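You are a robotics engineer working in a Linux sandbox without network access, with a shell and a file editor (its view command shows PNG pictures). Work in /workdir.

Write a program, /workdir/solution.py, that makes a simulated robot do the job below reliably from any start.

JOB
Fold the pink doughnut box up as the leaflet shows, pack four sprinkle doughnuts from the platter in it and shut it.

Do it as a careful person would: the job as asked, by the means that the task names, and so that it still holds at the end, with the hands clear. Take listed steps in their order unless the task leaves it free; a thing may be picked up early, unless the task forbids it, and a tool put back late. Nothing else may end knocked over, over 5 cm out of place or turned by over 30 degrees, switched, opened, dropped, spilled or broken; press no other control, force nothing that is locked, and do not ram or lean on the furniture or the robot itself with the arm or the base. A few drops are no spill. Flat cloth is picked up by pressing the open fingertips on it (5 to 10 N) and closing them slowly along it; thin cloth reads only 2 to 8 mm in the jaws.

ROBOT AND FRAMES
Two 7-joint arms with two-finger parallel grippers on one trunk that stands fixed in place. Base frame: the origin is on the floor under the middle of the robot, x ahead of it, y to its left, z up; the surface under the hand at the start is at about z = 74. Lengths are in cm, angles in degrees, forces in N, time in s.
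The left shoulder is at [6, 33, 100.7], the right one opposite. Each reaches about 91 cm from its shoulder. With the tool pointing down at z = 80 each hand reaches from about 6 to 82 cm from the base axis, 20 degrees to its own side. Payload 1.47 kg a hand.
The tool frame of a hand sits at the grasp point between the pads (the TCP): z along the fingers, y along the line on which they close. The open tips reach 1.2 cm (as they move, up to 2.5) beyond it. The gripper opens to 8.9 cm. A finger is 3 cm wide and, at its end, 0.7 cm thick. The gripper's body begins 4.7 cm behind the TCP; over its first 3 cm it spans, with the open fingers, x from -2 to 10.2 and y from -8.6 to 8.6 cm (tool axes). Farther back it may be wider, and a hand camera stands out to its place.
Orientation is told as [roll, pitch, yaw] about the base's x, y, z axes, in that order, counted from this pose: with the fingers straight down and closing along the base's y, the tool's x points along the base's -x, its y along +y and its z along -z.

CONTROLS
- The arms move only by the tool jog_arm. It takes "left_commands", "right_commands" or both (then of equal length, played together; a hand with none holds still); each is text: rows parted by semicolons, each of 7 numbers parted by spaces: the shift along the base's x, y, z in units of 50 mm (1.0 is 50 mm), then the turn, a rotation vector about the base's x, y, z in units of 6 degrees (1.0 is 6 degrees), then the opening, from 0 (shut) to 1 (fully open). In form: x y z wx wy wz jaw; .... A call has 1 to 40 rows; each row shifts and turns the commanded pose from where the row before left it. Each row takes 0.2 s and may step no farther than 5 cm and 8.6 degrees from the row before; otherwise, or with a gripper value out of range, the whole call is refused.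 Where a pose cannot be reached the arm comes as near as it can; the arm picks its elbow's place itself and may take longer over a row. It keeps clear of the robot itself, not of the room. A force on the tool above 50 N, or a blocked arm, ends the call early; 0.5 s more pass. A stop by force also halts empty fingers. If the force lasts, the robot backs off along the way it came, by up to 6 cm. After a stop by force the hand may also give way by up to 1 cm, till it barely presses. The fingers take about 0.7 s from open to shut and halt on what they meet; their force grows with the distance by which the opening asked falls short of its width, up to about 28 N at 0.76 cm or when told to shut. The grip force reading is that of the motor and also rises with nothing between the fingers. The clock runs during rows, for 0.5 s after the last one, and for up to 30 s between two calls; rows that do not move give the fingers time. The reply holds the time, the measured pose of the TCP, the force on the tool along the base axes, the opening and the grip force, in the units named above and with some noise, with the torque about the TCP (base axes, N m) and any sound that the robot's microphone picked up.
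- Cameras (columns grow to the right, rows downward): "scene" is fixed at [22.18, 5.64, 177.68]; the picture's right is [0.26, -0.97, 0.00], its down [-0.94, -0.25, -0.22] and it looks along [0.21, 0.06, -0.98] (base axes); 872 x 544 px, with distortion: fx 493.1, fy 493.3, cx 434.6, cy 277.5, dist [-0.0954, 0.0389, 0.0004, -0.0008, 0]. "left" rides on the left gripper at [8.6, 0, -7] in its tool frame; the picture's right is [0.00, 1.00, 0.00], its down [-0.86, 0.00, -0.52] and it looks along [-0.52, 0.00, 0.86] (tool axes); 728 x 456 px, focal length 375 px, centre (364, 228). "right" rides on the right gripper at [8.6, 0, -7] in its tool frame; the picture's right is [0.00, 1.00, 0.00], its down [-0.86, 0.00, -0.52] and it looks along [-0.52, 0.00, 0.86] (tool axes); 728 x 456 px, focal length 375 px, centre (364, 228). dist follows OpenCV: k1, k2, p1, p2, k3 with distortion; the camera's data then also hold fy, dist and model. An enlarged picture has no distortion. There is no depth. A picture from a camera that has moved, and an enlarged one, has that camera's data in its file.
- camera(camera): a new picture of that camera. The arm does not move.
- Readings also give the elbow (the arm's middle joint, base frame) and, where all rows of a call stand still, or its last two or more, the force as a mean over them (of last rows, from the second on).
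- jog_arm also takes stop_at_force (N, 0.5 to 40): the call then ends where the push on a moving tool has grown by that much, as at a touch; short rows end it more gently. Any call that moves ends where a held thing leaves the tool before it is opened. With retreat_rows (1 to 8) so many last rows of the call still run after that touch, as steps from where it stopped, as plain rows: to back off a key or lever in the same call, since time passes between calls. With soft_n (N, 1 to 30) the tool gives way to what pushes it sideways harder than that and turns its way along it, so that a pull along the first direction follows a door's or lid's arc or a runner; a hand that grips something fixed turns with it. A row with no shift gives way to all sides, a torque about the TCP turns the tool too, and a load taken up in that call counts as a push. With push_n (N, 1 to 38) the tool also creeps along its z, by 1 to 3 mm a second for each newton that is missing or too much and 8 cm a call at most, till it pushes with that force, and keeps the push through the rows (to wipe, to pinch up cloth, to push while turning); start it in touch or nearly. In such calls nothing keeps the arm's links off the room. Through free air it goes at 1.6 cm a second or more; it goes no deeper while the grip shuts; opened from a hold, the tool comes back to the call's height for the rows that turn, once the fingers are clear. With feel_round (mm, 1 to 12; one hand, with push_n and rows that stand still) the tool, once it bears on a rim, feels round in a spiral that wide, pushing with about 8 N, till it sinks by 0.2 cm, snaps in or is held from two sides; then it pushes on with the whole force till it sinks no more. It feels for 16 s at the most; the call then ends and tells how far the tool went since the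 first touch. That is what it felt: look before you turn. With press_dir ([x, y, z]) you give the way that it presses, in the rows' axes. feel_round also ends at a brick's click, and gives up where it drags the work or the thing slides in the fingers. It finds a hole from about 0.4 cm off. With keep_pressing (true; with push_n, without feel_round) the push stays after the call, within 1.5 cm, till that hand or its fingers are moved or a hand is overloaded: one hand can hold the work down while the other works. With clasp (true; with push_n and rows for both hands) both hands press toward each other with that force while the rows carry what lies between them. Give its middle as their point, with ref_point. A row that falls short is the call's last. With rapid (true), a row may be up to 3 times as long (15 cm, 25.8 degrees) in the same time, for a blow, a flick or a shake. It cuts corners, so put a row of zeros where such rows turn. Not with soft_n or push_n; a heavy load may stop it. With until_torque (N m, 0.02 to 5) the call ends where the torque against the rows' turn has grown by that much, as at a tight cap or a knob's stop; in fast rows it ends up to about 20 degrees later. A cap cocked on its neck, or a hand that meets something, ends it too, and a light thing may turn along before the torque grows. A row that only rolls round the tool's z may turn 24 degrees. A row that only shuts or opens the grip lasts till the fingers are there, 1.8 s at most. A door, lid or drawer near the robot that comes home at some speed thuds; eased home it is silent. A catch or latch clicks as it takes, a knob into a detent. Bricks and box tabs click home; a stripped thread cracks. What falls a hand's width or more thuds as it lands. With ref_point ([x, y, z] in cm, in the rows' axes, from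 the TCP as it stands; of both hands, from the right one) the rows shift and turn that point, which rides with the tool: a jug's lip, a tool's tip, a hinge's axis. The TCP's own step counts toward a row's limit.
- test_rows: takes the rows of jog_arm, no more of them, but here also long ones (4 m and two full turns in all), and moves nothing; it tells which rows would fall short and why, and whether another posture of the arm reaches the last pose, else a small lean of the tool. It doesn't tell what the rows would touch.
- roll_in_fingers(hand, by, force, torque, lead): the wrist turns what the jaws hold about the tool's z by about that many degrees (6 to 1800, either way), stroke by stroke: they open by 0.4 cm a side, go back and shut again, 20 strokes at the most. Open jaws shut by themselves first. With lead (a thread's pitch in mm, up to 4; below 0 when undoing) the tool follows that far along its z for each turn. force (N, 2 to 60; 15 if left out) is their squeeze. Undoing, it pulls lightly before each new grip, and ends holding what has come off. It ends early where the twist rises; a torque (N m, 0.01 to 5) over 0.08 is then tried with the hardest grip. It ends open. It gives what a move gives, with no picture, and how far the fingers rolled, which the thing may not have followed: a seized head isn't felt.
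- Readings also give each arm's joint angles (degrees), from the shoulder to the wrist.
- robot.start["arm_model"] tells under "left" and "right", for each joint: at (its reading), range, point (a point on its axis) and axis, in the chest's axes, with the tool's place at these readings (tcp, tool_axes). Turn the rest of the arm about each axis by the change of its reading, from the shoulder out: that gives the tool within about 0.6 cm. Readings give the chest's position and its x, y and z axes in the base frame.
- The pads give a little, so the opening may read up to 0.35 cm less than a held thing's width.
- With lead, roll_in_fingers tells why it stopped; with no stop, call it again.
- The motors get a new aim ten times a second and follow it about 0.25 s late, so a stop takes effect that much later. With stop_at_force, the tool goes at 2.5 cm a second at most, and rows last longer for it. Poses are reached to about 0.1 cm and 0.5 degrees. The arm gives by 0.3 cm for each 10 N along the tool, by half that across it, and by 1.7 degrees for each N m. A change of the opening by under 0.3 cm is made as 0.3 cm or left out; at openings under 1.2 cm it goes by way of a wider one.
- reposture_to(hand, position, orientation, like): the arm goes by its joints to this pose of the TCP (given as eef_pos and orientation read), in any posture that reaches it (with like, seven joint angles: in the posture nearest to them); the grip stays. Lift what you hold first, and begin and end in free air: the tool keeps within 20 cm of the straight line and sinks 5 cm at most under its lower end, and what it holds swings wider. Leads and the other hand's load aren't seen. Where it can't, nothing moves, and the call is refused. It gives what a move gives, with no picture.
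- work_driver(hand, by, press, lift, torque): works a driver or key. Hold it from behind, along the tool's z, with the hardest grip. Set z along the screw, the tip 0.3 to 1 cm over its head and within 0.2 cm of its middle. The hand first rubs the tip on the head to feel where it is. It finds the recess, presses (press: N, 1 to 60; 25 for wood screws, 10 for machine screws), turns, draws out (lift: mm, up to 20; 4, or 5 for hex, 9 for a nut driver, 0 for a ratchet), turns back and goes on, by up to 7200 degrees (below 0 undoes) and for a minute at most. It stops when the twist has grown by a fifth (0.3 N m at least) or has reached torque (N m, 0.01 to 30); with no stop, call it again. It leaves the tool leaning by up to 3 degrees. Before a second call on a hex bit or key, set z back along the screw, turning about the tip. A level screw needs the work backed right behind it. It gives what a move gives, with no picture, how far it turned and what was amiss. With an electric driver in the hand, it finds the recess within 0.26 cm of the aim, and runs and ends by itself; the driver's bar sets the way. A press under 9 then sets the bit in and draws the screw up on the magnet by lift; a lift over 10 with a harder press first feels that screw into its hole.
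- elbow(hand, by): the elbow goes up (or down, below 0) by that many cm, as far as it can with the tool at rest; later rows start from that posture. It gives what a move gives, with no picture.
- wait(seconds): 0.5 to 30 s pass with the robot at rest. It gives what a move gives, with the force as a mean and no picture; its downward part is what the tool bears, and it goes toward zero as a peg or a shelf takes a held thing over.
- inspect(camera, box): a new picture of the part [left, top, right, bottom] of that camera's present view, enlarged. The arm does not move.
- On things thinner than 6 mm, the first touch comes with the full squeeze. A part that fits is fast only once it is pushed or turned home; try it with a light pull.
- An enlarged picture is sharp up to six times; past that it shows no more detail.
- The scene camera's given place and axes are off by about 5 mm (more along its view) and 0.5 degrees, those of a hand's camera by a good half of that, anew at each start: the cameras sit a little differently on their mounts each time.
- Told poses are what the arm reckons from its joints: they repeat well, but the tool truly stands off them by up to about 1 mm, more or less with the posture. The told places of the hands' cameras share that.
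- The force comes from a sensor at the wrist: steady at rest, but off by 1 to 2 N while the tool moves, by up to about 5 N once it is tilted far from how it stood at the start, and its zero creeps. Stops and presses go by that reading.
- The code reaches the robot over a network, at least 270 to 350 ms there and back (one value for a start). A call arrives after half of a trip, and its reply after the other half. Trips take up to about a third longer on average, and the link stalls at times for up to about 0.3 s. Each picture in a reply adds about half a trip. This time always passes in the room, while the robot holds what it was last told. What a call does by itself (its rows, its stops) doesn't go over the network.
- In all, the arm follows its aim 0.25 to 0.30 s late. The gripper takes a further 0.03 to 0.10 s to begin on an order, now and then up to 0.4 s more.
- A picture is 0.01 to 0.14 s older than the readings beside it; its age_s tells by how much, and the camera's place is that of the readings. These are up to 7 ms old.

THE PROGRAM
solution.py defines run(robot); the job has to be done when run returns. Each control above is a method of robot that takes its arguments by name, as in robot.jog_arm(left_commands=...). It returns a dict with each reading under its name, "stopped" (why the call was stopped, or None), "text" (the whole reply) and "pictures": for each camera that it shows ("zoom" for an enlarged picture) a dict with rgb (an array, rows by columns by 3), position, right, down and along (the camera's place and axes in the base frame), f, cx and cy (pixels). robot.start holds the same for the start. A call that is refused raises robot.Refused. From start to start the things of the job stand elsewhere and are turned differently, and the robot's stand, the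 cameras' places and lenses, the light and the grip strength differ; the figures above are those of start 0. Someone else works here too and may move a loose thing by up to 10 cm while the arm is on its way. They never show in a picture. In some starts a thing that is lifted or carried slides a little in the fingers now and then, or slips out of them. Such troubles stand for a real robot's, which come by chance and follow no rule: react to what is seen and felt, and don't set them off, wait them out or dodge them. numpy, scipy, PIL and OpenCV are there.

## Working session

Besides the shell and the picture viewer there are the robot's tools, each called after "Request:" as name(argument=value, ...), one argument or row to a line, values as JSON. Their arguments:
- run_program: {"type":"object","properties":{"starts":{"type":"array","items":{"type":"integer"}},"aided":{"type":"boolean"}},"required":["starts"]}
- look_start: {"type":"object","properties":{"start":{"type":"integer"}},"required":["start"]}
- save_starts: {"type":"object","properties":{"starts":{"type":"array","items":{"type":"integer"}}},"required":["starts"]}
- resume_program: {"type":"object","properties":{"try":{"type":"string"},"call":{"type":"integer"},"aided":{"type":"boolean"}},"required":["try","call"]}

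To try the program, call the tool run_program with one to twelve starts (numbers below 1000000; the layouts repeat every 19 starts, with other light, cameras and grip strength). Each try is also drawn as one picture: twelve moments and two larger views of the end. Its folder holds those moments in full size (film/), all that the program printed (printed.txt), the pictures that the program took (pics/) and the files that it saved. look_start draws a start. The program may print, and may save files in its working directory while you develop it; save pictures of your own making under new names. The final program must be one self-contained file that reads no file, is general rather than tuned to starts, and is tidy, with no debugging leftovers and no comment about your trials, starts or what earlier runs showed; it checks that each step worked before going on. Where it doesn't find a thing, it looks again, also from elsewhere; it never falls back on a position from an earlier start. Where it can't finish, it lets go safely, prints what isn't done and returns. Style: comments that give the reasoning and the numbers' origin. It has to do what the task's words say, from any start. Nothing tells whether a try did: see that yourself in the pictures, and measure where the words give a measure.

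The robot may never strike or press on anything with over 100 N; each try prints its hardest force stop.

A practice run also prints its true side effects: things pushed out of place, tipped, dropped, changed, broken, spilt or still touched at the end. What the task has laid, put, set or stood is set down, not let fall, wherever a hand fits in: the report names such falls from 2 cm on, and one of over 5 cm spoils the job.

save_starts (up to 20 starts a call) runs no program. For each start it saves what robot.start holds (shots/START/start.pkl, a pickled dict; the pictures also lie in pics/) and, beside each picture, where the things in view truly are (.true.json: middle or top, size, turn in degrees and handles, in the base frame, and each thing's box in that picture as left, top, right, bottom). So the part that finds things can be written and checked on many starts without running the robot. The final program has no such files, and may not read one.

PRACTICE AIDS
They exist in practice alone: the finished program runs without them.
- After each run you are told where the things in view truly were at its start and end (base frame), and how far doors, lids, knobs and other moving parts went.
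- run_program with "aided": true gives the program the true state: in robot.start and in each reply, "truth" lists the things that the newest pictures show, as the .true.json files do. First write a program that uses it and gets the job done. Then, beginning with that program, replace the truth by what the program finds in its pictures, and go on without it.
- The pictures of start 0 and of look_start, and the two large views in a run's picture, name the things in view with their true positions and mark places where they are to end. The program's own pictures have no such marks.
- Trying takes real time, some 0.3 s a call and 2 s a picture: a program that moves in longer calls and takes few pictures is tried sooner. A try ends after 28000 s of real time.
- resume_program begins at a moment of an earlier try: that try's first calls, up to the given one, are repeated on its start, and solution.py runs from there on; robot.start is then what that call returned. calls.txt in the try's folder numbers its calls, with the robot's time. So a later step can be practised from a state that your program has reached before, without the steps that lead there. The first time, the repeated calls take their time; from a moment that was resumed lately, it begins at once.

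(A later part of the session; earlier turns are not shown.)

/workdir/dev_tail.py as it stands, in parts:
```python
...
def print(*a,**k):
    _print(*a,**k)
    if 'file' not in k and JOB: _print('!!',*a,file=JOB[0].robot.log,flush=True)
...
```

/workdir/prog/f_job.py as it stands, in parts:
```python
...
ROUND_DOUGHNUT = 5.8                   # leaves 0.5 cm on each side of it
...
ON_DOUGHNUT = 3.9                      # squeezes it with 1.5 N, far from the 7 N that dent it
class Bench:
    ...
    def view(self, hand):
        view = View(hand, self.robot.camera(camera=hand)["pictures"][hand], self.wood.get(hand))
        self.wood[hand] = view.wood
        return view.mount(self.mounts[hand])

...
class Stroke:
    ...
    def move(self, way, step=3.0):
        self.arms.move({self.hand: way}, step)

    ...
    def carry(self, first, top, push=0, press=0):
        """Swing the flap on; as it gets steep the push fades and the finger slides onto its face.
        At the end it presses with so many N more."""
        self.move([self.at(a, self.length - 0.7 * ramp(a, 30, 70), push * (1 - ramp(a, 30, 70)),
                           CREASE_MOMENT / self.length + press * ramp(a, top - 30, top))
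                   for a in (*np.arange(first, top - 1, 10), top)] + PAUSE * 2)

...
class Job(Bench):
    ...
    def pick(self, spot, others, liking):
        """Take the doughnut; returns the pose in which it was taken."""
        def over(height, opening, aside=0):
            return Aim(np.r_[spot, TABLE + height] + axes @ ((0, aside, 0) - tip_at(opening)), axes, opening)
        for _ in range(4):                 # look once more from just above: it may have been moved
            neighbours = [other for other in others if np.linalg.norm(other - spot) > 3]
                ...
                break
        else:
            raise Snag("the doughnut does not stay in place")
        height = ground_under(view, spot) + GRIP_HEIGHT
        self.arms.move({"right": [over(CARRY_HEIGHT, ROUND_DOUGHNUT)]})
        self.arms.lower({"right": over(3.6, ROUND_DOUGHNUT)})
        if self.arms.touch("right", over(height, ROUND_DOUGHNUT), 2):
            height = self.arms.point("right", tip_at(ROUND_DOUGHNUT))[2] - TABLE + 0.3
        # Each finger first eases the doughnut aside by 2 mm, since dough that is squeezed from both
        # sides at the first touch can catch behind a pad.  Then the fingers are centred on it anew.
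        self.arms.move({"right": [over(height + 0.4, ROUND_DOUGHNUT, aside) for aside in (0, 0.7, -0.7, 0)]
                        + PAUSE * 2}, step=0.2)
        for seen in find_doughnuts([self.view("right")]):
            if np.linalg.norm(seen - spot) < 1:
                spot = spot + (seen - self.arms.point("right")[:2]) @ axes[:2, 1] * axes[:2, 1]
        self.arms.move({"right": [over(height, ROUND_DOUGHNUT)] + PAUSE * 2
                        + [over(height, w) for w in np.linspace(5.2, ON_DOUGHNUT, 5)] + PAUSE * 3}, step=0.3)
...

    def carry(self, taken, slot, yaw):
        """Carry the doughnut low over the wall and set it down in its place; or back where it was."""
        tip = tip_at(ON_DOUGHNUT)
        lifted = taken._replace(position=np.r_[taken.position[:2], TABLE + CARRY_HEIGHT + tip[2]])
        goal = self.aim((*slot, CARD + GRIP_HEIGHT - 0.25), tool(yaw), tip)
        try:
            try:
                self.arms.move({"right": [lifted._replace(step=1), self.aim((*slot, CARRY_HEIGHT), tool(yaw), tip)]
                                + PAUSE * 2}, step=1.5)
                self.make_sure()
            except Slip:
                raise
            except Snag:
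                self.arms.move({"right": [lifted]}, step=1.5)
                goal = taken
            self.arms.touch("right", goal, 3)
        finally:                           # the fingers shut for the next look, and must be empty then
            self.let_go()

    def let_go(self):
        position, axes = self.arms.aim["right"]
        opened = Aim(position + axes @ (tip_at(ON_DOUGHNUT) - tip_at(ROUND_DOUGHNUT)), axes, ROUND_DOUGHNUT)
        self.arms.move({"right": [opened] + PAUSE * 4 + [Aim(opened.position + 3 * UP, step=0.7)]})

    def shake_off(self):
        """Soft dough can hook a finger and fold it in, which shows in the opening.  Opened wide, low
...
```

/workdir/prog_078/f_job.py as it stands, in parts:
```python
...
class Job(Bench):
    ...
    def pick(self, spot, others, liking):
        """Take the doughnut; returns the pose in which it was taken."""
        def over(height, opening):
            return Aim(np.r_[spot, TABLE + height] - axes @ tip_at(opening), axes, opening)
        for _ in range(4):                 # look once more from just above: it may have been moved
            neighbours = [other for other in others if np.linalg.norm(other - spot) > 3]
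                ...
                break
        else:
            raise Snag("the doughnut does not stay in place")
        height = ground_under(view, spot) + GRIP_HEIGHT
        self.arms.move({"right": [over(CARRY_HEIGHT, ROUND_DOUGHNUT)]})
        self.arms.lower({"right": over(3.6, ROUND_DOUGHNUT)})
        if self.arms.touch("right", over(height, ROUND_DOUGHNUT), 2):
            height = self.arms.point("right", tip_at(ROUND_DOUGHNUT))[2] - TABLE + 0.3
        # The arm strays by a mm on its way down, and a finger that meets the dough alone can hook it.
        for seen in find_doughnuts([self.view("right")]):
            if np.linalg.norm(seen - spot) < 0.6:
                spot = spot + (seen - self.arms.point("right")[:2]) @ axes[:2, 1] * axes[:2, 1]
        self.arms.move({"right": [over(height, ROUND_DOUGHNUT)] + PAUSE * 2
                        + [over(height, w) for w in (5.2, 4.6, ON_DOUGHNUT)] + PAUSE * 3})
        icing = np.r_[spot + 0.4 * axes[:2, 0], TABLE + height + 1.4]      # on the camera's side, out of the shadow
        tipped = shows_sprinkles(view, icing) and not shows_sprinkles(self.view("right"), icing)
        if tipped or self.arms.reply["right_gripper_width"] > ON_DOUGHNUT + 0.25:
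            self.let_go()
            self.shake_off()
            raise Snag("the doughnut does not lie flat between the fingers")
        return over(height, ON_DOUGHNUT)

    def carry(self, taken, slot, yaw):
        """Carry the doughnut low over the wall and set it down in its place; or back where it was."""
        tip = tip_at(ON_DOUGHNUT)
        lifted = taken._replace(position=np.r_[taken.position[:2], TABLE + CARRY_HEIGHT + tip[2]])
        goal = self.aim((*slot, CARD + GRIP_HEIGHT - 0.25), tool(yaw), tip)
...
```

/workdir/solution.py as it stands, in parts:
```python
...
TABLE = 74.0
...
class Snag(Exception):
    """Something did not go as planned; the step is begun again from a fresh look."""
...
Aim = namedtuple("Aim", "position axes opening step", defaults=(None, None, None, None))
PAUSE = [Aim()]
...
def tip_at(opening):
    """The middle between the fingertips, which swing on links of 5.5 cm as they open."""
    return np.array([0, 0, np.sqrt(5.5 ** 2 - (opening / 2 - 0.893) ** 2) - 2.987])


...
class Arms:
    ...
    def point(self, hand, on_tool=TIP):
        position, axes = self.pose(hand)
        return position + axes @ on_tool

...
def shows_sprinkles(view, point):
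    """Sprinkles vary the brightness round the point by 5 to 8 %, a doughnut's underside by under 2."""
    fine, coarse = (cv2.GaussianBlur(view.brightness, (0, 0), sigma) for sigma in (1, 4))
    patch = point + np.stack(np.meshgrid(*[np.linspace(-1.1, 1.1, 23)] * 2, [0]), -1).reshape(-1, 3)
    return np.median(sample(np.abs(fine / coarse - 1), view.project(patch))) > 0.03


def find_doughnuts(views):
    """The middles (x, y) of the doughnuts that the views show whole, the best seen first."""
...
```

View /tmp/s114.png

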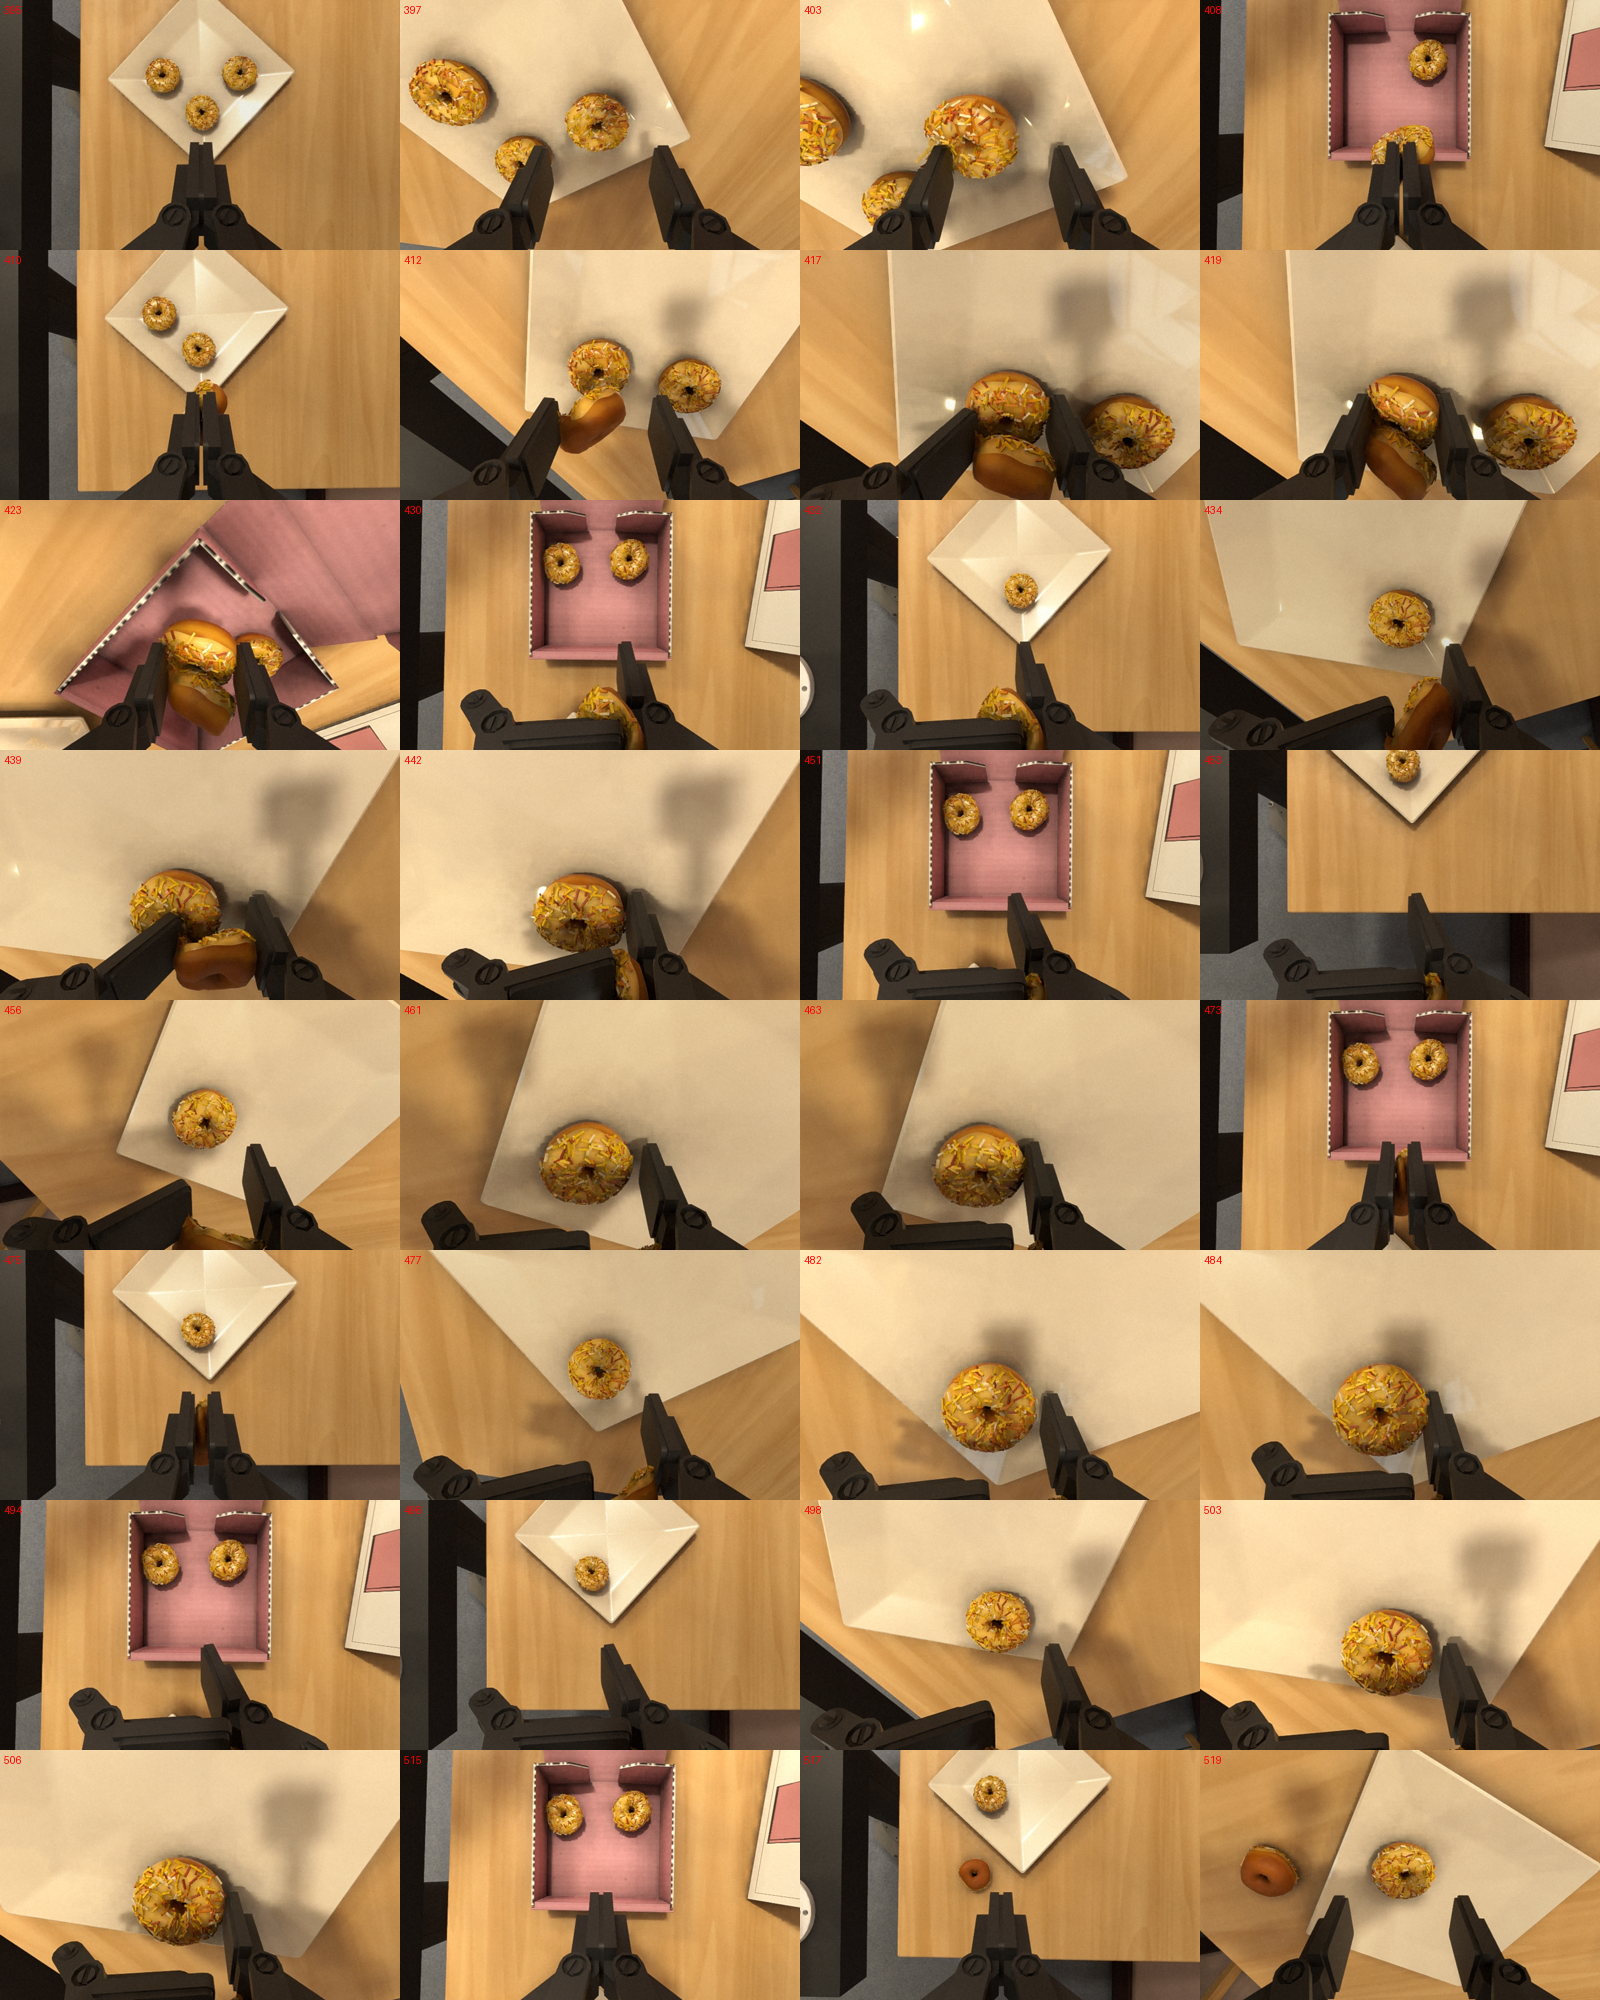

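View /tmp/s117.png

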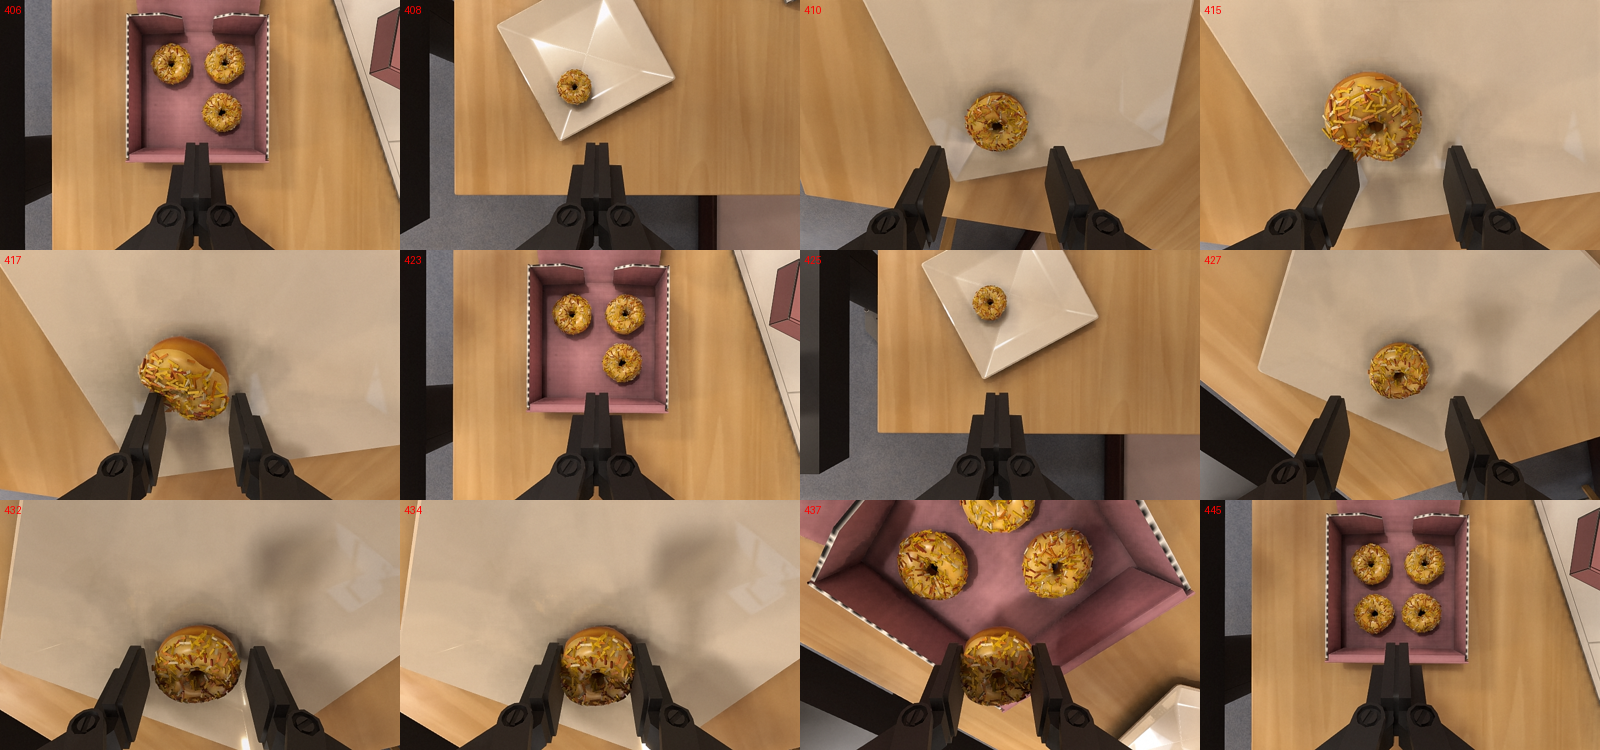

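```bash
cd /workdir; grep -n "^def \|^class \|    def " prog/d_vision.py prog/b_arms.py; sed -n '/^class View/,/^def /p' prog/d_vision.py; sed -n '/^def find_doughnuts/,/^class Room/p' prog/d_vision.py
```

```text
prog/d_vision.py:5:def disc(radius):
prog/d_vision.py:10:def sample(image, pixels):
prog/d_vision.py:16:class View:
prog/d_vision.py:19:    def __init__(self, hand, picture, wood=None):
prog/d_vision.py:40:    def mount(self, error):
prog/d_vision.py:47:    def project(self, points):
prog/d_vision.py:51:    def rays(self, pixels):
prog/d_vision.py:55:    def pink_edges(self, carton, among=None):
prog/d_vision.py:70:    def edge_offsets(self, pixels, across, reach):
prog/d_vision.py:82:def fit_edges(build, guess, spread, reaches):
prog/d_vision.py:97:        def misses(x):
prog/d_vision.py:113:def fit_carton(views, carton, loose=(), reaches=(20, 12, 6, 3, 3)):
prog/d_vision.py:115:    def build(x):
prog/d_vision.py:121:def count_edges(views, carton, names, within):
prog/d_vision.py:134:def agreement(views, carton, names=PANELS, within=2):
prog/d_vision.py:139:def likeliest(views, cartons):
prog/d_vision.py:143:def measure(views, carton, loose):
prog/d_vision.py:150:        def score(option, within=1.5):
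prog/d_vision.py:162:def fit_mounts(views, carton):
prog/d_vision.py:167:    def build(x):
prog/d_vision.py:174:class Plan:
prog/d_vision.py:177:    def __init__(self, corner, size, cell):
prog/d_vision.py:182:    def cells(self, points):
prog/d_vision.py:186:    def layer(self, view, image, height):
prog/d_vision.py:194:def footprint(plan, carton):
prog/d_vision.py:203:def search_carton(views, bends, yaws):
prog/d_vision.py:220:def locate(views, bends, yaws, loose):
prog/d_vision.py:228:class Room:
prog/d_vision.py:231:    def __init__(self, views, carton):
prog/d_vision.py:251:    def near_box(carton, views):
prog/d_vision.py:262:    def clearance(self, points):
prog/d_vision.py:272:def dough(view):
prog/d_vision.py:277:def ground_under(view, spot):
prog/d_vision.py:285:def shows_sprinkles(view, point):
prog/d_vision.py:292:def find_doughnuts(views):
prog/b_arms.py:27:def tool(yaw, lean_u=0, lean_v=0):
prog/b_arms.py:32:def tip_at(opening):
prog/b_arms.py:37:def lowest_corner(axes):
prog/b_arms.py:42:def overreach(hand, tips, axes):
prog/b_arms.py:53:def eased(hand, tips, axes, most):
prog/b_arms.py:60:def split_turn(hand, axes):
prog/b_arms.py:69:def join_turn(turn):
prog/b_arms.py:73:class Arms:
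prog/b_arms.py:76:    def __init__(self, robot):
prog/b_arms.py:81:    def pose(self, hand):
prog/b_arms.py:85:    def point(self, hand, on_tool=TIP):
prog/b_arms.py:89:    def force(self, hand):
prog/b_arms.py:92:    def give(self, hand, on_tool):
prog/b_arms.py:104:    def rows(self, hand, way, step):
prog/b_arms.py:118:    def move(self, ways, step=3.0, **options):
prog/b_arms.py:151:    def settle(self, hands):
prog/b_arms.py:156:    def travel(self, ways):
prog/b_arms.py:165:    def touch(self, hand, goal, force):
prog/b_arms.py:169:    def lower(self, goals):
prog/b_arms.py:174:    def rise(self, heights):
prog/b_arms.py:177:        def below(hand):
prog/b_arms.py:188:    def keep_elbow_out(self):
prog/b_arms.py:194:    def take_posture(self, hand, aim):
class View:
    """A hand camera's picture, with its colours told apart."""

    def __init__(self, hand, picture, wood=None):
        self.hand = hand
        self.told = (np.array(picture["position"], float),
                     Rotation.from_matrix(np.transpose([picture[k] for k in ("right", "down", "along")])).as_matrix())
        self.f, self.centre = picture["f"], np.array([picture["cx"], picture["cy"]]) - 0.5
        self.mount(np.zeros(6))
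        # Two shares of the brightness that shadows hardly change.  Against the wooden table, pink
        # card has 0.13 more magenta and white things have 0.12 less yellow, whatever the light's
        # cast; so both are counted from the wood as this camera sees it.  The 30 calms dark pixels.
        r, g, b = cv2.GaussianBlur(picture["rgb"].astype(np.float32), (0, 0), 0.7).transpose(2, 0, 1)
        self.brightness = total = r + g + b + 30
        magenta, yellow = (r + b - 2 * g) / total, (r - b) / total
        table = (yellow > 0.19) & (magenta < 0.06)
        self.wood = wood or ((np.median(magenta[table]), np.median(yellow[table])) if table.any() else (-0.01, 0.24))
        self.pink = (magenta - np.float32(self.wood[0])) / np.float32(0.13)
        self.yellow = (yellow - np.float32(self.wood[1])) / np.float32(0.12) + 1
        # Wide black patches are fingers: what lies behind them is not known.
        black = ((total < 190) & (self.pink < 0.5)).astype(np.uint8)
        hidden = cv2.dilate(cv2.morphologyEx(black, cv2.MORPH_OPEN, disc(6)), disc(4)) > 0
        self.pink[hidden] = self.yellow[hidden] = np.nan

    def mount(self, error):
        """Apply the camera's mounting error: a shift and a turn, both in its own axes."""
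        position, axes = self.told
        self.eye = position + axes @ error[:3]
        self.axes = axes @ Rotation.from_rotvec(error[3:], degrees=True).as_matrix()
        return self

    def project(self, points):
        local = (points - self.eye) @ self.axes
        return self.centre + self.f * local[..., :2] / np.maximum(local[..., 2:], 0.1)

    def rays(self, pixels):
        rays = np.c_[(pixels - self.centre) / self.f, np.ones(len(pixels))] @ self.axes.T
        return rays / np.linalg.norm(rays, axis=1, keepdims=True)

    def pink_edges(self, carton, among=None):
        """Rim points at which this view should show pink ending: their numbers, their pixels
        and the picture's direction from pink to not pink."""
        points, along = carton.rim(), carton.rim_along()
        pixels = self.project(points)
        ids = np.flatnonzero(np.isfinite(sample(self.pink, pixels)) & (True if among is None else among))
        points, pixels = points[ids], pixels[ids]
        across = (self.project(points + 0.05 * along[ids]) - pixels)[:, ::-1] * (1, -1)
        across /= np.linalg.norm(across, axis=1, keepdims=True) + 1e-9
        probes = np.vstack([pixels + k * across for k in (-2.5, -0.4, 0.4, 2.5)])
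        depth, pink = (a.reshape(4, -1) for a in carton.cast(self.eye, self.rays(probes)))
        sense = pink[0].astype(int) + pink[1] - pink[2] - pink[3]
        keep = (np.abs(sense) == 2) & (depth[1:3].min(0) > np.linalg.norm(points - self.eye, axis=1) - 0.5)
        return ids[keep], pixels[keep], across[keep] * np.sign(sense[keep])[:, None]

    def edge_offsets(self, pixels, across, reach):
        """How many pixels from each expected edge the nearest real one lies (inf: none within
        reach, NaN: hidden)."""
        steps = np.arange(-reach - 1, reach + 1.01, 0.5)
        level = sample(self.pink, pixels[:, None] + steps[:, None] * across[:, None]) - 0.5
        before, after = level[:, :-1], level[:, 1:]
        falls = (before > 0) & (after <= 0)
        offsets = np.where(falls, steps[:-1] + 0.5 * before / np.where(falls, before - after, 1), np.inf)
        nearest = offsets[np.arange(len(offsets)), np.abs(offsets).argmin(1)]
        return np.where(np.isnan(level[:, np.abs(steps) <= 2]).any(1), np.nan, nearest)


def fit_edges(build, guess, spread, reaches):
def find_doughnuts(views):
    """The middles (x, y) of the doughnuts that the views show whole, the best seen first."""
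    found = []
    for view in views:
        plan = Plan(view.eye[:2] - 45, (90, 90), 0.15)
        layer = plan.layer(view, dough(view), DOUGHNUT_MIDDLE)
        layer, seen = np.nan_to_num(layer), np.isfinite(layer).astype(np.float32)
        kernel = disc(DOUGHNUT_RADIUS / plan.cell).astype(np.float32)
        share, whole = (cv2.filter2D(image, -1, kernel / kernel.sum()) for image in (layer, seen))
        while share.max() > 0.55:
            row, column = np.unravel_index(share.argmax(), share.shape)
            spot = plan.points[row, column]
            for _ in range(3):
                weight = layer * (np.linalg.norm(plan.points - spot, axis=2) < DOUGHNUT_RADIUS + 0.4)
                spot = np.tensordot(weight, plan.points, 2) / weight.sum()
            if whole[row, column] > 0.9:
                found.append((np.linalg.norm(spot - view.eye[:2]), spot))
            cv2.circle(share, (int(column), int(row)), int(3.6 / plan.cell), 0, -1)
    spots = []
    for _, spot in sorted(found, key=lambda item: item[0]):
        if all(np.linalg.norm(spot - other) > 3 for other in spots):
            spots.append(spot)
    return spots
```

```bash
cd /workdir; sed -n '/^class Arms/,$p' prog/b_arms.py; cat mk2.sh mk3.sh dev_tail.py | head -120; sed -n '385,410p' runs/089_start114/calls.txt; grep -n "" runs/089_start114/calls.txt | tail -3
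```

```text
class Arms:
    """Turns ways of absolute poses into the robot's relative rows, and keeps its readings."""

    def __init__(self, robot):
        self.robot, self.reply, self.clicks = robot, robot.start, 0
        self.opening = {hand: robot.start[hand + "_gripper_width"] for hand in HANDS}
        self.aim = {hand: self.pose(hand) for hand in HANDS}

    def pose(self, hand):
        turn = Rotation.from_euler("xyz", self.reply[hand + "_orientation"], degrees=True)
        return np.array(self.reply[hand + "_eef_pos"], float), turn.as_matrix() @ DOWN

    def point(self, hand, on_tool=TIP):
        position, axes = self.pose(hand)
        return position + axes @ on_tool

    def force(self, hand):
        return np.array(self.reply[hand + "_contact_force"], float)

    def give(self, hand, on_tool):
        """How far the aim must lie beyond this point of the tool for each N that it is to exert."""
        model, start = self.robot.start["arm_model"][hand], self.robot.start
        R, t = np.transpose(start["chest axes"]), np.array(start["chest position"], float)
        point, slopes = self.point(hand, on_tool), []
        for at, now, pivot, axis in zip(model["at"], self.reply[hand + "_joint angles"], model["point"], model["axis"]):
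            slopes.append(np.cross(R @ axis, point - (R @ pivot + t)))
            Q = rot(axis, now - at)
            R, t = R @ Q, t + R @ (pivot - Q @ pivot)
        slopes = np.transpose(slopes)
        return slopes / JOINT_STIFFNESS @ slopes.T + TOOL_GIVE * np.eye(3)

    def rows(self, hand, way, step):
        """The way in rows of (position, axes, opening), none turning by more than 8 degrees."""
        (position, axes), opening, rows = self.aim[hand], self.opening[hand], []
        for aim in way:
            goal = position if aim.position is None else np.asarray(aim.position, float)
            first, last = (split_turn(hand, a) for a in (axes, axes if aim.axes is None else aim.axes))
            opening = opening if aim.opening is None else aim.opening
            turn = np.linalg.norm(last - first) + 0.3 * np.linalg.norm((last - first)[:2])
            count = int(max(np.linalg.norm(goal - position) / (aim.step or step), turn / 8) - 1e-6) + 1
            rows += [(position + (goal - position) * k, join_turn(first + (last - first) * k), opening)
                     for k in np.arange(1, count + 1) / count]
            position, axes = rows[-1][:2]
        return rows

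    def move(self, ways, step=3.0, **options):
        """Lead the hands along their ways, together.  Returns whether the call stopped at a touch
        that was asked for; any other stop is a Snag."""
        rows = {hand: self.rows(hand, way, step) for hand, way in ways.items()}
        count = max(map(len, rows.values()))
        for first in range(0, count, 40):
            commands = {}
            for hand, own in rows.items():
                lines = []
                for position, axes, opening in (own + own[-1:] * count)[first:min(first + 40, count)]:
                    turn = Rotation.from_matrix(axes @ self.aim[hand][1].T).as_rotvec(degrees=True)
                    numbers = (*(position - self.aim[hand][0]) / 5, *turn / 6, min(1, opening / FULL_OPENING))
                    lines.append(" ".join("%.5f" % n for n in numbers))
                    self.aim[hand], self.opening[hand] = (position, axes), opening
                commands[hand + "_commands"] = ";".join(lines)
            try:
                self.reply = self.robot.jog_arm(**commands, **options)
            except self.robot.Refused as refusal:
                self.settle(rows)
                raise Snag(str(refusal)) from None
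            text, stopped = self.reply["text"], self.reply["stopped"]
            self.clicks += sum(line.count("click") for line in text.split("\n") if line.startswith("heard"))
            short = [line for line in text.split("\n") if "out of reach" in line]
            if stopped or short:
                self.settle(HANDS if stopped else rows)
            if stopped and "stop_at_force" in options and "changed" in str(stopped):
                return True
            if stopped:
                raise (Slip if "left the tool" in str(stopped) else Snag)(stopped)
            if short:
                raise Short(short[0])
        return False

    def settle(self, hands):
        """After a stop the robot goes on from where the hands are, not from where they were sent."""
        for hand in hands:
            self.aim[hand] = self.pose(hand)

    def travel(self, ways):
        """A quick move high above the table, where a cm or two short does no harm."""
        try:
            self.move({hand: way + PAUSE * 2 for hand, way in ways.items()}, step=4)
        except Short:
            for hand, way in ways.items():
                with suppress(Short):
                    self.move({hand: way[-1:] + PAUSE * 2}, step=4)

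    def touch(self, hand, goal, force):
        """Creep toward the goal till the tool meets something; returns whether it did."""
        return self.move({hand: [goal]}, step=0.2, stop_at_force=force)

    def lower(self, goals):
        """Go down where the way should be clear.  6 N is above what moving adds to the reading."""
        if self.move({hand: [goal] for hand, goal in goals.items()}, step=0.5, stop_at_force=6):
            raise Snag("something is in the way of the fingers")

    def rise(self, heights):
        """Lift the tips straight up to these heights above the table: gently, as they may be pressing,
        and by turns if the hands are in each other's way."""
        def below(hand):
            return TABLE + heights[hand] - self.point(hand)[2]
        for hands in (HANDS, ["right"], ["left"], ["right"]):
            ways = {hand: [Aim(self.pose(hand)[0] + 0.2 * UP, step=0.6), Aim(self.pose(hand)[0] + below(hand) * UP)]
                    for hand in hands if hand in heights and below(hand) > 1.5}
            if ways:
                with suppress(Snag):
                    self.move(ways)
        if max(map(below, heights)) > 4:
            raise Snag("a hand does not come up")

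    def keep_elbow_out(self):
        """A far turn of the left hand swings its elbow in, where the right arm has to reach across."""
        if self.reply["left_elbow"][1] < SHOULDER["left"][1] - 9:
            with suppress(self.robot.Refused):
                self.reply = self.robot.elbow(hand="left", by=15)

    def take_posture(self, hand, aim):
        """Go to the aim with the elbow up and the last joint in the middle of what the job needs."""
        orientation = Rotation.from_matrix(aim.axes @ DOWN).as_euler("xyz", degrees=True)
        try:
            self.reply = self.robot.reposture_to(hand=hand, position=aim.position.tolist(),
                                                 orientation=orientation.tolist(), like=[0, -5, 0, 100, 0, 75, -90])
        except self.robot.Refused as refusal:
            raise Snag(str(refusal)) from None
        self.settle([hand])
#!/bin/bash
# mk2.sh            -> final solution.py
# mk2.sh dev        -> with logging
# mk2.sh RUN CALL step step.. -> resume from a look/survey state
cd /workdir
cat prog/[a-f]_*.py > solution.py
[ -z "$1" ] && exit
if [ "$1" = dev ]; then echo -e "\nCALL0=0;RESUME=None" >> solution.py
else r=$1; c=$2; shift 2; python3 - "$r" "$c" "$@" >> solution.py <<'P'
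import sys; r,c,*st=sys.argv[1:]
print("\nCALL0=%d;RESUME='/workdir/runs/%s/s%03d.pkl';STEPS=%r"%(int(c),r,int(c),st))
P
fi
cat dev_tail.py >> solution.py
#!/bin/bash
# mk3.sh RUN:CALL:step+step ...  -> one build for several resumes (picked by the clock)
cd /workdir; cat prog/[a-f]_*.py > solution.py
python3 - "$@" >> solution.py <<'P'
import sys
T=[]
for a in sys.argv[1:]:
    r,c,st=a.split(':',2); t=float([l for l in open(f'runs/{r}/calls.txt') if l.split()[0]==c][0].split()[1])
    T.append((t,int(c),'/workdir/runs/%s/s%03d.pkl'%(r,int(c)),st.split('+')))
print('\nCALL0=0;RESUME=None;TABLE_R=%r'%T)
P
cat dev_tail.py >> solution.py; grep TABLE_R= solution.py


# ---- dev only
import pickle, time, os, traceback
np.set_printoptions(suppress=True,precision=2,linewidth=200)
TN={'near side':'left side','far side':'right side','near front ear':'left front ear','far front ear':'right front ear','near back ear':'left back ear','far back ear':'right back ear','near wing':'left lid wing','far wing':'right lid wing','tuck':'lid flap'}
SH={'near side':'NS','far side':'FS','near front ear':'NFE','far front ear':'FFE','near back ear':'NBE','far back ear':'FBE','near wing':'NW','far wing':'FWi','tuck':'TU','front wall':'FW','wall top':'WT','inner wall':'IW','back wall':'BW','lid':'LID'}
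class Spy:
    def __init__(s,robot):
        s.r=robot; s.T={}; s.n=CALL0; s.log=open('log.txt','w'); s.last={}; s.start=robot.start; s.Refused=robot.Refused; s.upd(robot.start); s.pics=[]; s.dn=[]
        if 'arm_model' not in s.start: s.start=dict(s.start,arm_model=pickle.load(open('/workdir/shots/3/start.pkl','rb'))['arm_model'])
    def upd(s,r):
        for t in r.get('truth',[]): s.T[t['name'].replace('pink doughnut box ','')]=t
        s.dn=[t['centre'] for t in r.get('truth',[]) if t['name']=='sprinkle doughnut']
    def bends(s): return {n:s.T.get(TN.get(n,n),{}).get('now',0) for n in SH}
    def __getattr__(s,name):
        def call(**kw):
            import sys
            f=sys._getframe(1); who=[]
            while f and len(who)<3:
                if f.f_code.co_name not in('move','<listcomp>','<lambda>','act','until','wrapped'): who.append(f.f_code.co_name)
                f=f.f_back
            r=getattr(s.r,name)(**kw); s.n+=1; s.upd(r); out='%d %s'%(s.n,'<'.join(who))
            if name=='camera':
                p=dict(r['pictures'][kw['camera']]); p['rgb']=cv2.imencode('.png',p['rgb'])[1]
                pickle.dump(dict(n=s.n,hand=kw['camera'],pic=p,truth=dict(s.T),who=who),open('v%03d.pkl'%s.n,'wb'))
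            elif JOB and JOB[0].carton:
                c=JOB[0].carton
                for h in HANDS:
                    if h+'_commands' in kw:
                        R=Rotation.from_euler('xyz',r[h+'_orientation'],degrees=True).as_matrix()@DOWN
                        out+=' %s%s F%s w%.1f'%(h[0],c.to_box(r[h+'_eef_pos']+R@tip_at(r[h+'_gripper_width'])).round(2 if 'edge' in who[0] or 'lift' in who[0] else 1),(r[h+'_contact_force']@c.axes).round(0),r[h+'_gripper_width'])
                        if r[h+'_finger_force']>0.6 and r[h+'_gripper_width']>.2: out+=' g%.1f'%r[h+'_finger_force']
                    elif np.linalg.norm(r[h+'_contact_force'])>5: out+=' (%sF%s)'%(h[0],(r[h+'_contact_force']@c.axes).round(0))
            if name=='jog_arm' and (who[0]=='hold' or 'meet' in r['text'] or 'limit' in str(r['stopped'])):
                print('J',s.n,*[h[0]+str(np.round(r[h+'_joint angles']).astype(int))+str(np.round(r[h+'_elbow']).astype(int)) for h in HANDS],file=s.log)
            b=s.T.get('pink doughnut box')
            now={SH[k]:round(v) for k,v in s.bends().items()}
            if b: now['box']=(*b['centre'][:2],b['yaw'],b['tilt'])
            out+=' '+' '.join('%s%s'%(k,v) for k,v in now.items() if v!=s.last.get(k,0) and (k!='box' or 'box' not in s.last or np.abs(np.subtract(v,s.last[k])).max()>.15))
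            if 'box' in now and 'box' in s.last and np.abs(np.subtract(now['box'],s.last['box'])).max()<=.15: now['box']=s.last['box']
            s.last=now
            extra=[l[:110] for l in r['text'].split('\n') if name!='camera' and not l.startswith(('clock','stops so','left_','right_','chest','left joints allow','right joints allow'))]
            print(out.replace('. ',' ').replace('.]',']').replace('  ',' '),' | '.join(extra),file=s.log,flush=True)
            return r
        return call
JOB=[]
def _wrap(name):
    f=getattr(Bench,name)
    def wrapped(self,*a,**k):
        r=f(self,*a,**k); s=self.robot; c=self.carton; tb=s.bends(); b=s.T.get('pink doughnut box')
        loose=a[0] if a else ()
        line='== %d %s %s'%(s.n,name,c.place.round(1))+(' err%s'%(c.place-[*b['centre'][:2],b['yaw']]).round(1) if b else '')
        line+=' '+' '.join('%s %.0f/%.0f'%(SH[n],c.bends[n],tb[n]) for n in loose)
        line+=' ag%.2f'%agreement(r,c) if r else ' edge%.1f dn%d'%(self.room.edge,len(self.doughnuts))
        print(line,file=s.log,flush=True)
        pickle.dump(dict(place=c.place,bends=c.bends,mounts=self.mounts,wood=self.wood,room=(self.room.edge,self.room.distance),doughnuts=self.doughnuts,headroom=self.headroom),open('s%03d.pkl'%s.n,'wb'))
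        return r
    setattr(Bench,name,wrapped)
_wrap('look'); _wrap('survey')
_init=Bench.__init__
def _i(self,robot): _init(self,robot); JOB[:]=[self]
Bench.__init__=_i
_print=print
def print(*a,**k):
    _print(*a,**k)
    if 'file' not in k and JOB: _print('!!',*a,file=JOB[0].robot.log,flush=True)
_run=run
def run(robot):
    global CALL0,RESUME,STEPS
    if 'TABLE_R' in globals(): _,CALL0,RESUME,STEPS=min(TABLE_R,key=lambda e:abs(e[0]-robot.start['clock']))
    spy=Spy(robot); t=time.time()
    try:
        if not RESUME: _run(spy)
        else:
            j=Job(spy); st=pickle.load(open(RESUME,'rb'))
            j.carton=Carton(st['place'],st['bends']); j.mounts=st['mounts']; j.wood=st['wood']; j.doughnuts=st['doughnuts']; j.headroom=st['headroom']
            j.stage=LID_STAGE if CALL0>200 else TRAY_STAGE; j.room=Room.__new__(Room); j.room.edge,j.room.distance=st['room']
            for step in STEPS: eval('j.'+step+('' if '(' in step else '()'))
    except Exception: print(traceback.format_exc()[-700:])
    print('calls',spy.n,'real %.0f'%(time.time()-t),{SH[k]:round(v) for k,v in spy.bends().items()})
385 971.8 s camera
386 973.0 s jog_arm
387 975.5 s jog_arm
388 978.8 s jog_arm
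389 983.5 s jog_arm
390 983.8 s camera
391 1006.7 s jog_arm
392 1007.0 s camera
393 1010.0 s jog_arm
394 1018.9 s jog_arm
395 1027.7 s jog_arm
396 1036.8 s jog_arm
397 1045.7 s jog_arm
398 1047.4 s jog_arm
399 1050.2 s jog_arm
400 1050.5 s camera
401 1051.1 s camera
402 1055.4 s jog_arm
403 1055.7 s camera
404 1060.0 s jog_arm
405 1060.3 s camera
406 1061.8 s jog_arm
407 1064.2 s jog_arm
408 1067.5 s jog_arm
409 1072.1 s jog_arm
410 1072.5 s camera
525:525 1453.8 s camera
526:526 1467.8 s jog_arm
527:527 1471.3 s jog_arm
```

```bash
cd /workdir; grep -h "^calls .* real" runs/0[78]*/printed.txt | cut -c1-30 | tail -30 | tr '\n' ';'; echo; for d in runs/08[0-9]*; do echo "$d $(stat -c %y $d/printed.txt | cut -c1-19) $(wc -l < $d/calls.txt)"; done; sed -n '/^def dough/,/^def find_doughnuts/p' prog/d_vision.py; nproc
```

```text
calls 409 real 2181 {'NS': 90,;calls 379 real 1983 {'NS': 90,;calls 438 real 2266 {'NS': 90,;calls 411 real 2165 {'NS': 90,;calls 380 real 2119 {'NS': 90,;calls 398 real 2141 {'NS': 90,;calls 405 real 2152 {'NS': 90,;calls 439 real 2368 {'NS': 90,;calls 94 real 426 {'NS': 0, 'F;calls 408 real 2165 {'NS': 90,;calls 359 real 178 {'NS': 90, ;calls 375 real 240 {'NS': 90, ;calls 333 real 41 {'NS': 90, ';calls 361 real 203 {'NS': 90, ;calls 288 real 109 {'NS': 90, ;calls 493 real 1476 {'NS': 90,;calls 481 real 1475 {'NS': 90,;calls 527 real 1591 {'NS': 90,;calls 607 real 1809 {'NS': 90,;calls 620 real 1930 {'NS': 90,;calls 573 real 1777 {'NS': 90,;calls 417 real 1324 {'NS': 90,;calls 515 real 1599 {'NS': 90,;calls 668 real 399 {'NS': 90, ;calls 560 real 336 {'NS': 90, ;calls 428 real 110 {'NS': 90, ;calls 434 real 24 {'NS': 90, ';calls 478 real 177 {'NS': 90, ;calls 433 real 30 {'NS': 90, ';calls 541 real 473 {'NS': 90, ;
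runs/080_start2 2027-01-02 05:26:29 560
runs/081_start5 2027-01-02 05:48:26 428
runs/082_start5 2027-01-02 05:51:14 434
runs/083_start5 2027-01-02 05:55:55 478
runs/084_start0 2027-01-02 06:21:00 292
runs/084_start1 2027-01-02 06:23:17 292
runs/084_start13 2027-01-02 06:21:13 292
runs/084_start2 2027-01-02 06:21:36 292
runs/084_start22 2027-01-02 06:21:35 299
runs/084_start5 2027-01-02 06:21:25 292
runs/084_start7 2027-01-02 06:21:20 292
runs/084_start9 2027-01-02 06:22:51 292
runs/085_start5 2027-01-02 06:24:55 426
runs/086_start22 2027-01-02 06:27:56 37
runs/086_start5 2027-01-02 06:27:49 36
runs/086_start9 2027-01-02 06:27:53 36
runs/087_start5 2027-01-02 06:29:16 433
runs/088_start5 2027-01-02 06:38:41 541
runs/089_start114 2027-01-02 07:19:24 527
runs/089_start115 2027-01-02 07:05:25 455
runs/089_start116 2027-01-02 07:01:20 388
runs/089_start117 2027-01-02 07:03:34 418
runs/089_start118 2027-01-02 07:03:10 418
runs/089_start119 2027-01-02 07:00:58 387
runs/089_start120 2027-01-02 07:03:07 419
runs/089_start121 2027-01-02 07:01:46 390
runs/089_start122 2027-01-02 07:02:42 417
runs/089_start123 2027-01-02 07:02:20 403
runs/089_start124 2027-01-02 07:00:48 388
runs/089_start125 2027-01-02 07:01:53 389
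def dough(view):
    """1 where the picture shows doughnut, 0 elsewhere: their yellow reads 1.8, wood's 1.3 at most."""
    return np.clip((view.yellow - 1.25) / 0.25, 0, 1)


def ground_under(view, spot):
    """The height of what the doughnut lies on, told by the colour round it: table, card or platter."""
    ring = np.r_[spot, TABLE] + (DOUGHNUT_RADIUS + 0.8) * np.transpose([*cos_sin(np.arange(0, 360, 10)), np.zeros(36)])
    pink, yellow = (sample(image, view.project(ring)) for image in (view.pink, view.yellow))
    counts = [(np.abs(yellow - 1) < 0.3).sum(), (pink > 0.5).sum(), ((yellow < 0.6) & (pink < 0.5)).sum()]
    return (0, CARD, PLATTER_FLOOR)[np.argmax(counts)]


def shows_sprinkles(view, point):
    """Sprinkles vary the brightness round the point by 5 to 8 %, a doughnut's underside by under 2."""
    fine, coarse = (cv2.GaussianBlur(view.brightness, (0, 0), sigma) for sigma in (1, 4))
    patch = point + np.stack(np.meshgrid(*[np.linspace(-1.1, 1.1, 23)] * 2, [0]), -1).reshape(-1, 3)
    return np.median(sample(np.abs(fine / coarse - 1), view.project(patch))) > 0.03


def find_doughnuts(views):
2
```

```bash
cd /workdir; python3 - <<'E'
import glob,os
for s in (114,117):
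    d=f'runs/089_start{s}'
    cams=[l.split()[:2] for l in open(d+'/calls.txt') if 'camera' in l]
    pics=sorted(os.path.basename(p)[:-4] for p in glob.glob(d+'/pics/*.png') if not os.path.basename(p).startswith('000'))
    print(s,len(cams),len(pics))
    print([(p,c[0]) for p,c in zip(pics,cams) if 385<int(p[:3])<425])
E
grep -l "flat\|left the tool" runs/*/printed.txt
```

```text
114 154 154
[('386_right', '339'), ('392_left', '345'), ('393_right', '346'), ('395_right', '348'), ('397_right', '350'), ('403_right', '355'), ('407_left', '359'), ('408_right', '360'), ('410_right', '362'), ('412_right', '364'), ('417_right', '369'), ('419_right', '371'), ('422_left', '373'), ('423_right', '374')]
117 120 120
[('386_right', '337'), ('388_right', '339'), ('393_right', '344'), ('395_right', '346'), ('397_left', '348'), ('398_right', '349'), ('405_left', '355'), ('406_right', '356'), ('408_right', '358'), ('410_right', '360'), ('415_right', '365'), ('417_right', '367'), ('422_left', '371'), ('423_right', '372')]
runs/014_start3/printed.txt
runs/015_start3/printed.txt
runs/030_start3/printed.txt
runs/037_start3/printed.txt
runs/066_start22/printed.txt
runs/070_start22/printed.txt
runs/078_start9/printed.txt
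runs/081_start5/printed.txt
runs/089_start114/printed.txt
runs/089_start117/printed.txt
```

```bash
cd /workdir; python3 - <<'E'
p='prog/f_job.py'; s=open(p).read()
def rep(a,b):
    global s
    assert s.count(a)==1,a
    s=s.replace(a,b)
rep('''        def over(height, opening, aside=0):
            return Aim(np.r_[spot, TABLE + height] + axes @ ((0, aside, 0) - tip_at(opening)), axes, opening)
''','''        def over(height, opening):
            return Aim(np.r_[spot, TABLE + height] - axes @ tip_at(opening), axes, opening)
''')
a=s.index("        # Each finger first eases"); b=s.index("    def carry(self, taken")
s=s[:a]+'''        # The arm strays by a mm on its way down, and a finger that meets the dough alone can hook it.
        for seen in find_doughnuts([self.view("right")]):
            if np.linalg.norm(seen - spot) < 0.6:
                spot = spot + (seen - self.arms.point("right")[:2]) @ axes[:2, 1] * axes[:2, 1]
        icing = np.r_[spot + 0.4 * axes[:2, 0], TABLE + height + 1.4]      # on the camera's side, out of the shadow
        try:
            self.arms.move({"right": [over(height, ROUND_DOUGHNUT)] + PAUSE * 2
                            + [over(height, w) for w in (5.2, 4.6, ON_DOUGHNUT)] + PAUSE * 3})
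            tipped = shows_sprinkles(view, icing) and not shows_sprinkles(self.view("right"), icing)
            if tipped or self.arms.reply["right_gripper_width"] > ON_DOUGHNUT + 0.25:
                raise Snag("the doughnut does not lie flat between the fingers")
        except Snag:
            self.let_go()
            self.shake_off()
            raise
        return over(height, ON_DOUGHNUT)

'''+s[b:]
open(p,'w').write(s)
E
grep -n "^class Slip\|^class Snag\|^class Short" -A1 prog/*.py; diff <(sed -n '/def pick/,/def carry/p' prog_075/f_job.py) <(sed -n '/def pick/,/def carry/p' prog/f_job.py); ./mk2.sh; python3 -m pyflakes solution.py; python3 -c "import solution"; awk 'length>120' solution.py | wc -l; md5sum solution.py; mkdir -p prog_090; cp prog/*.py prog_090/
```

```text
prog/a_head.py:24:class Snag(Exception):
prog/a_head.py-25-    """Something did not go as planned; the step is begun again from a fresh look."""
--
prog/a_head.py:28:class Slip(Snag):
prog/a_head.py-29-    """The robot felt something leave its fingers."""
--
prog/a_head.py:32:class Short(Snag):
prog/a_head.py-33-    """A hand fell short of a row, which ends the call for both hands."""
11,13c11,13
<             if not others:
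<                 raise Snag("the doughnut is gone")
<             spot = min(others, key=lambda spot: np.linalg.norm(spot - aimed))
---
>             spot = next((other for other in others if np.linalg.norm(other - aimed) < DOUGHNUT_RADIUS), None)
>             if spot is None:
>                 raise Snag("the doughnut is not where it was")
27,28d26
<         self.arms.move({"right": [over(height, ROUND_DOUGHNUT)] + PAUSE * 2
<                         + [over(height, w) for w in (5.2, 4.6, ON_DOUGHNUT)] + PAUSE * 3})
30,31c28,34
<         tipped = shows_sprinkles(view, icing) and not shows_sprinkles(self.view("right"), icing)
<         if tipped or self.arms.reply["right_gripper_width"] > ON_DOUGHNUT + 0.25:
---
>         try:
>             self.arms.move({"right": [over(height, ROUND_DOUGHNUT)] + PAUSE * 2
>                             + [over(height, w) for w in (5.2, 4.6, ON_DOUGHNUT)] + PAUSE * 3})
>             tipped = shows_sprinkles(view, icing) and not shows_sprinkles(self.view("right"), icing)
>             if tipped or self.arms.reply["right_gripper_width"] > ON_DOUGHNUT + 0.25:
>                 raise Snag("the doughnut does not lie flat between the fingers")
>         except Snag:
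34c37
<             raise Snag("the doughnut does not lie flat between the fingers")
---
>             raise
0
22384a95d1c6ef3cc456209d69330789  solution.py
python3.13: No module named pyflakes
```

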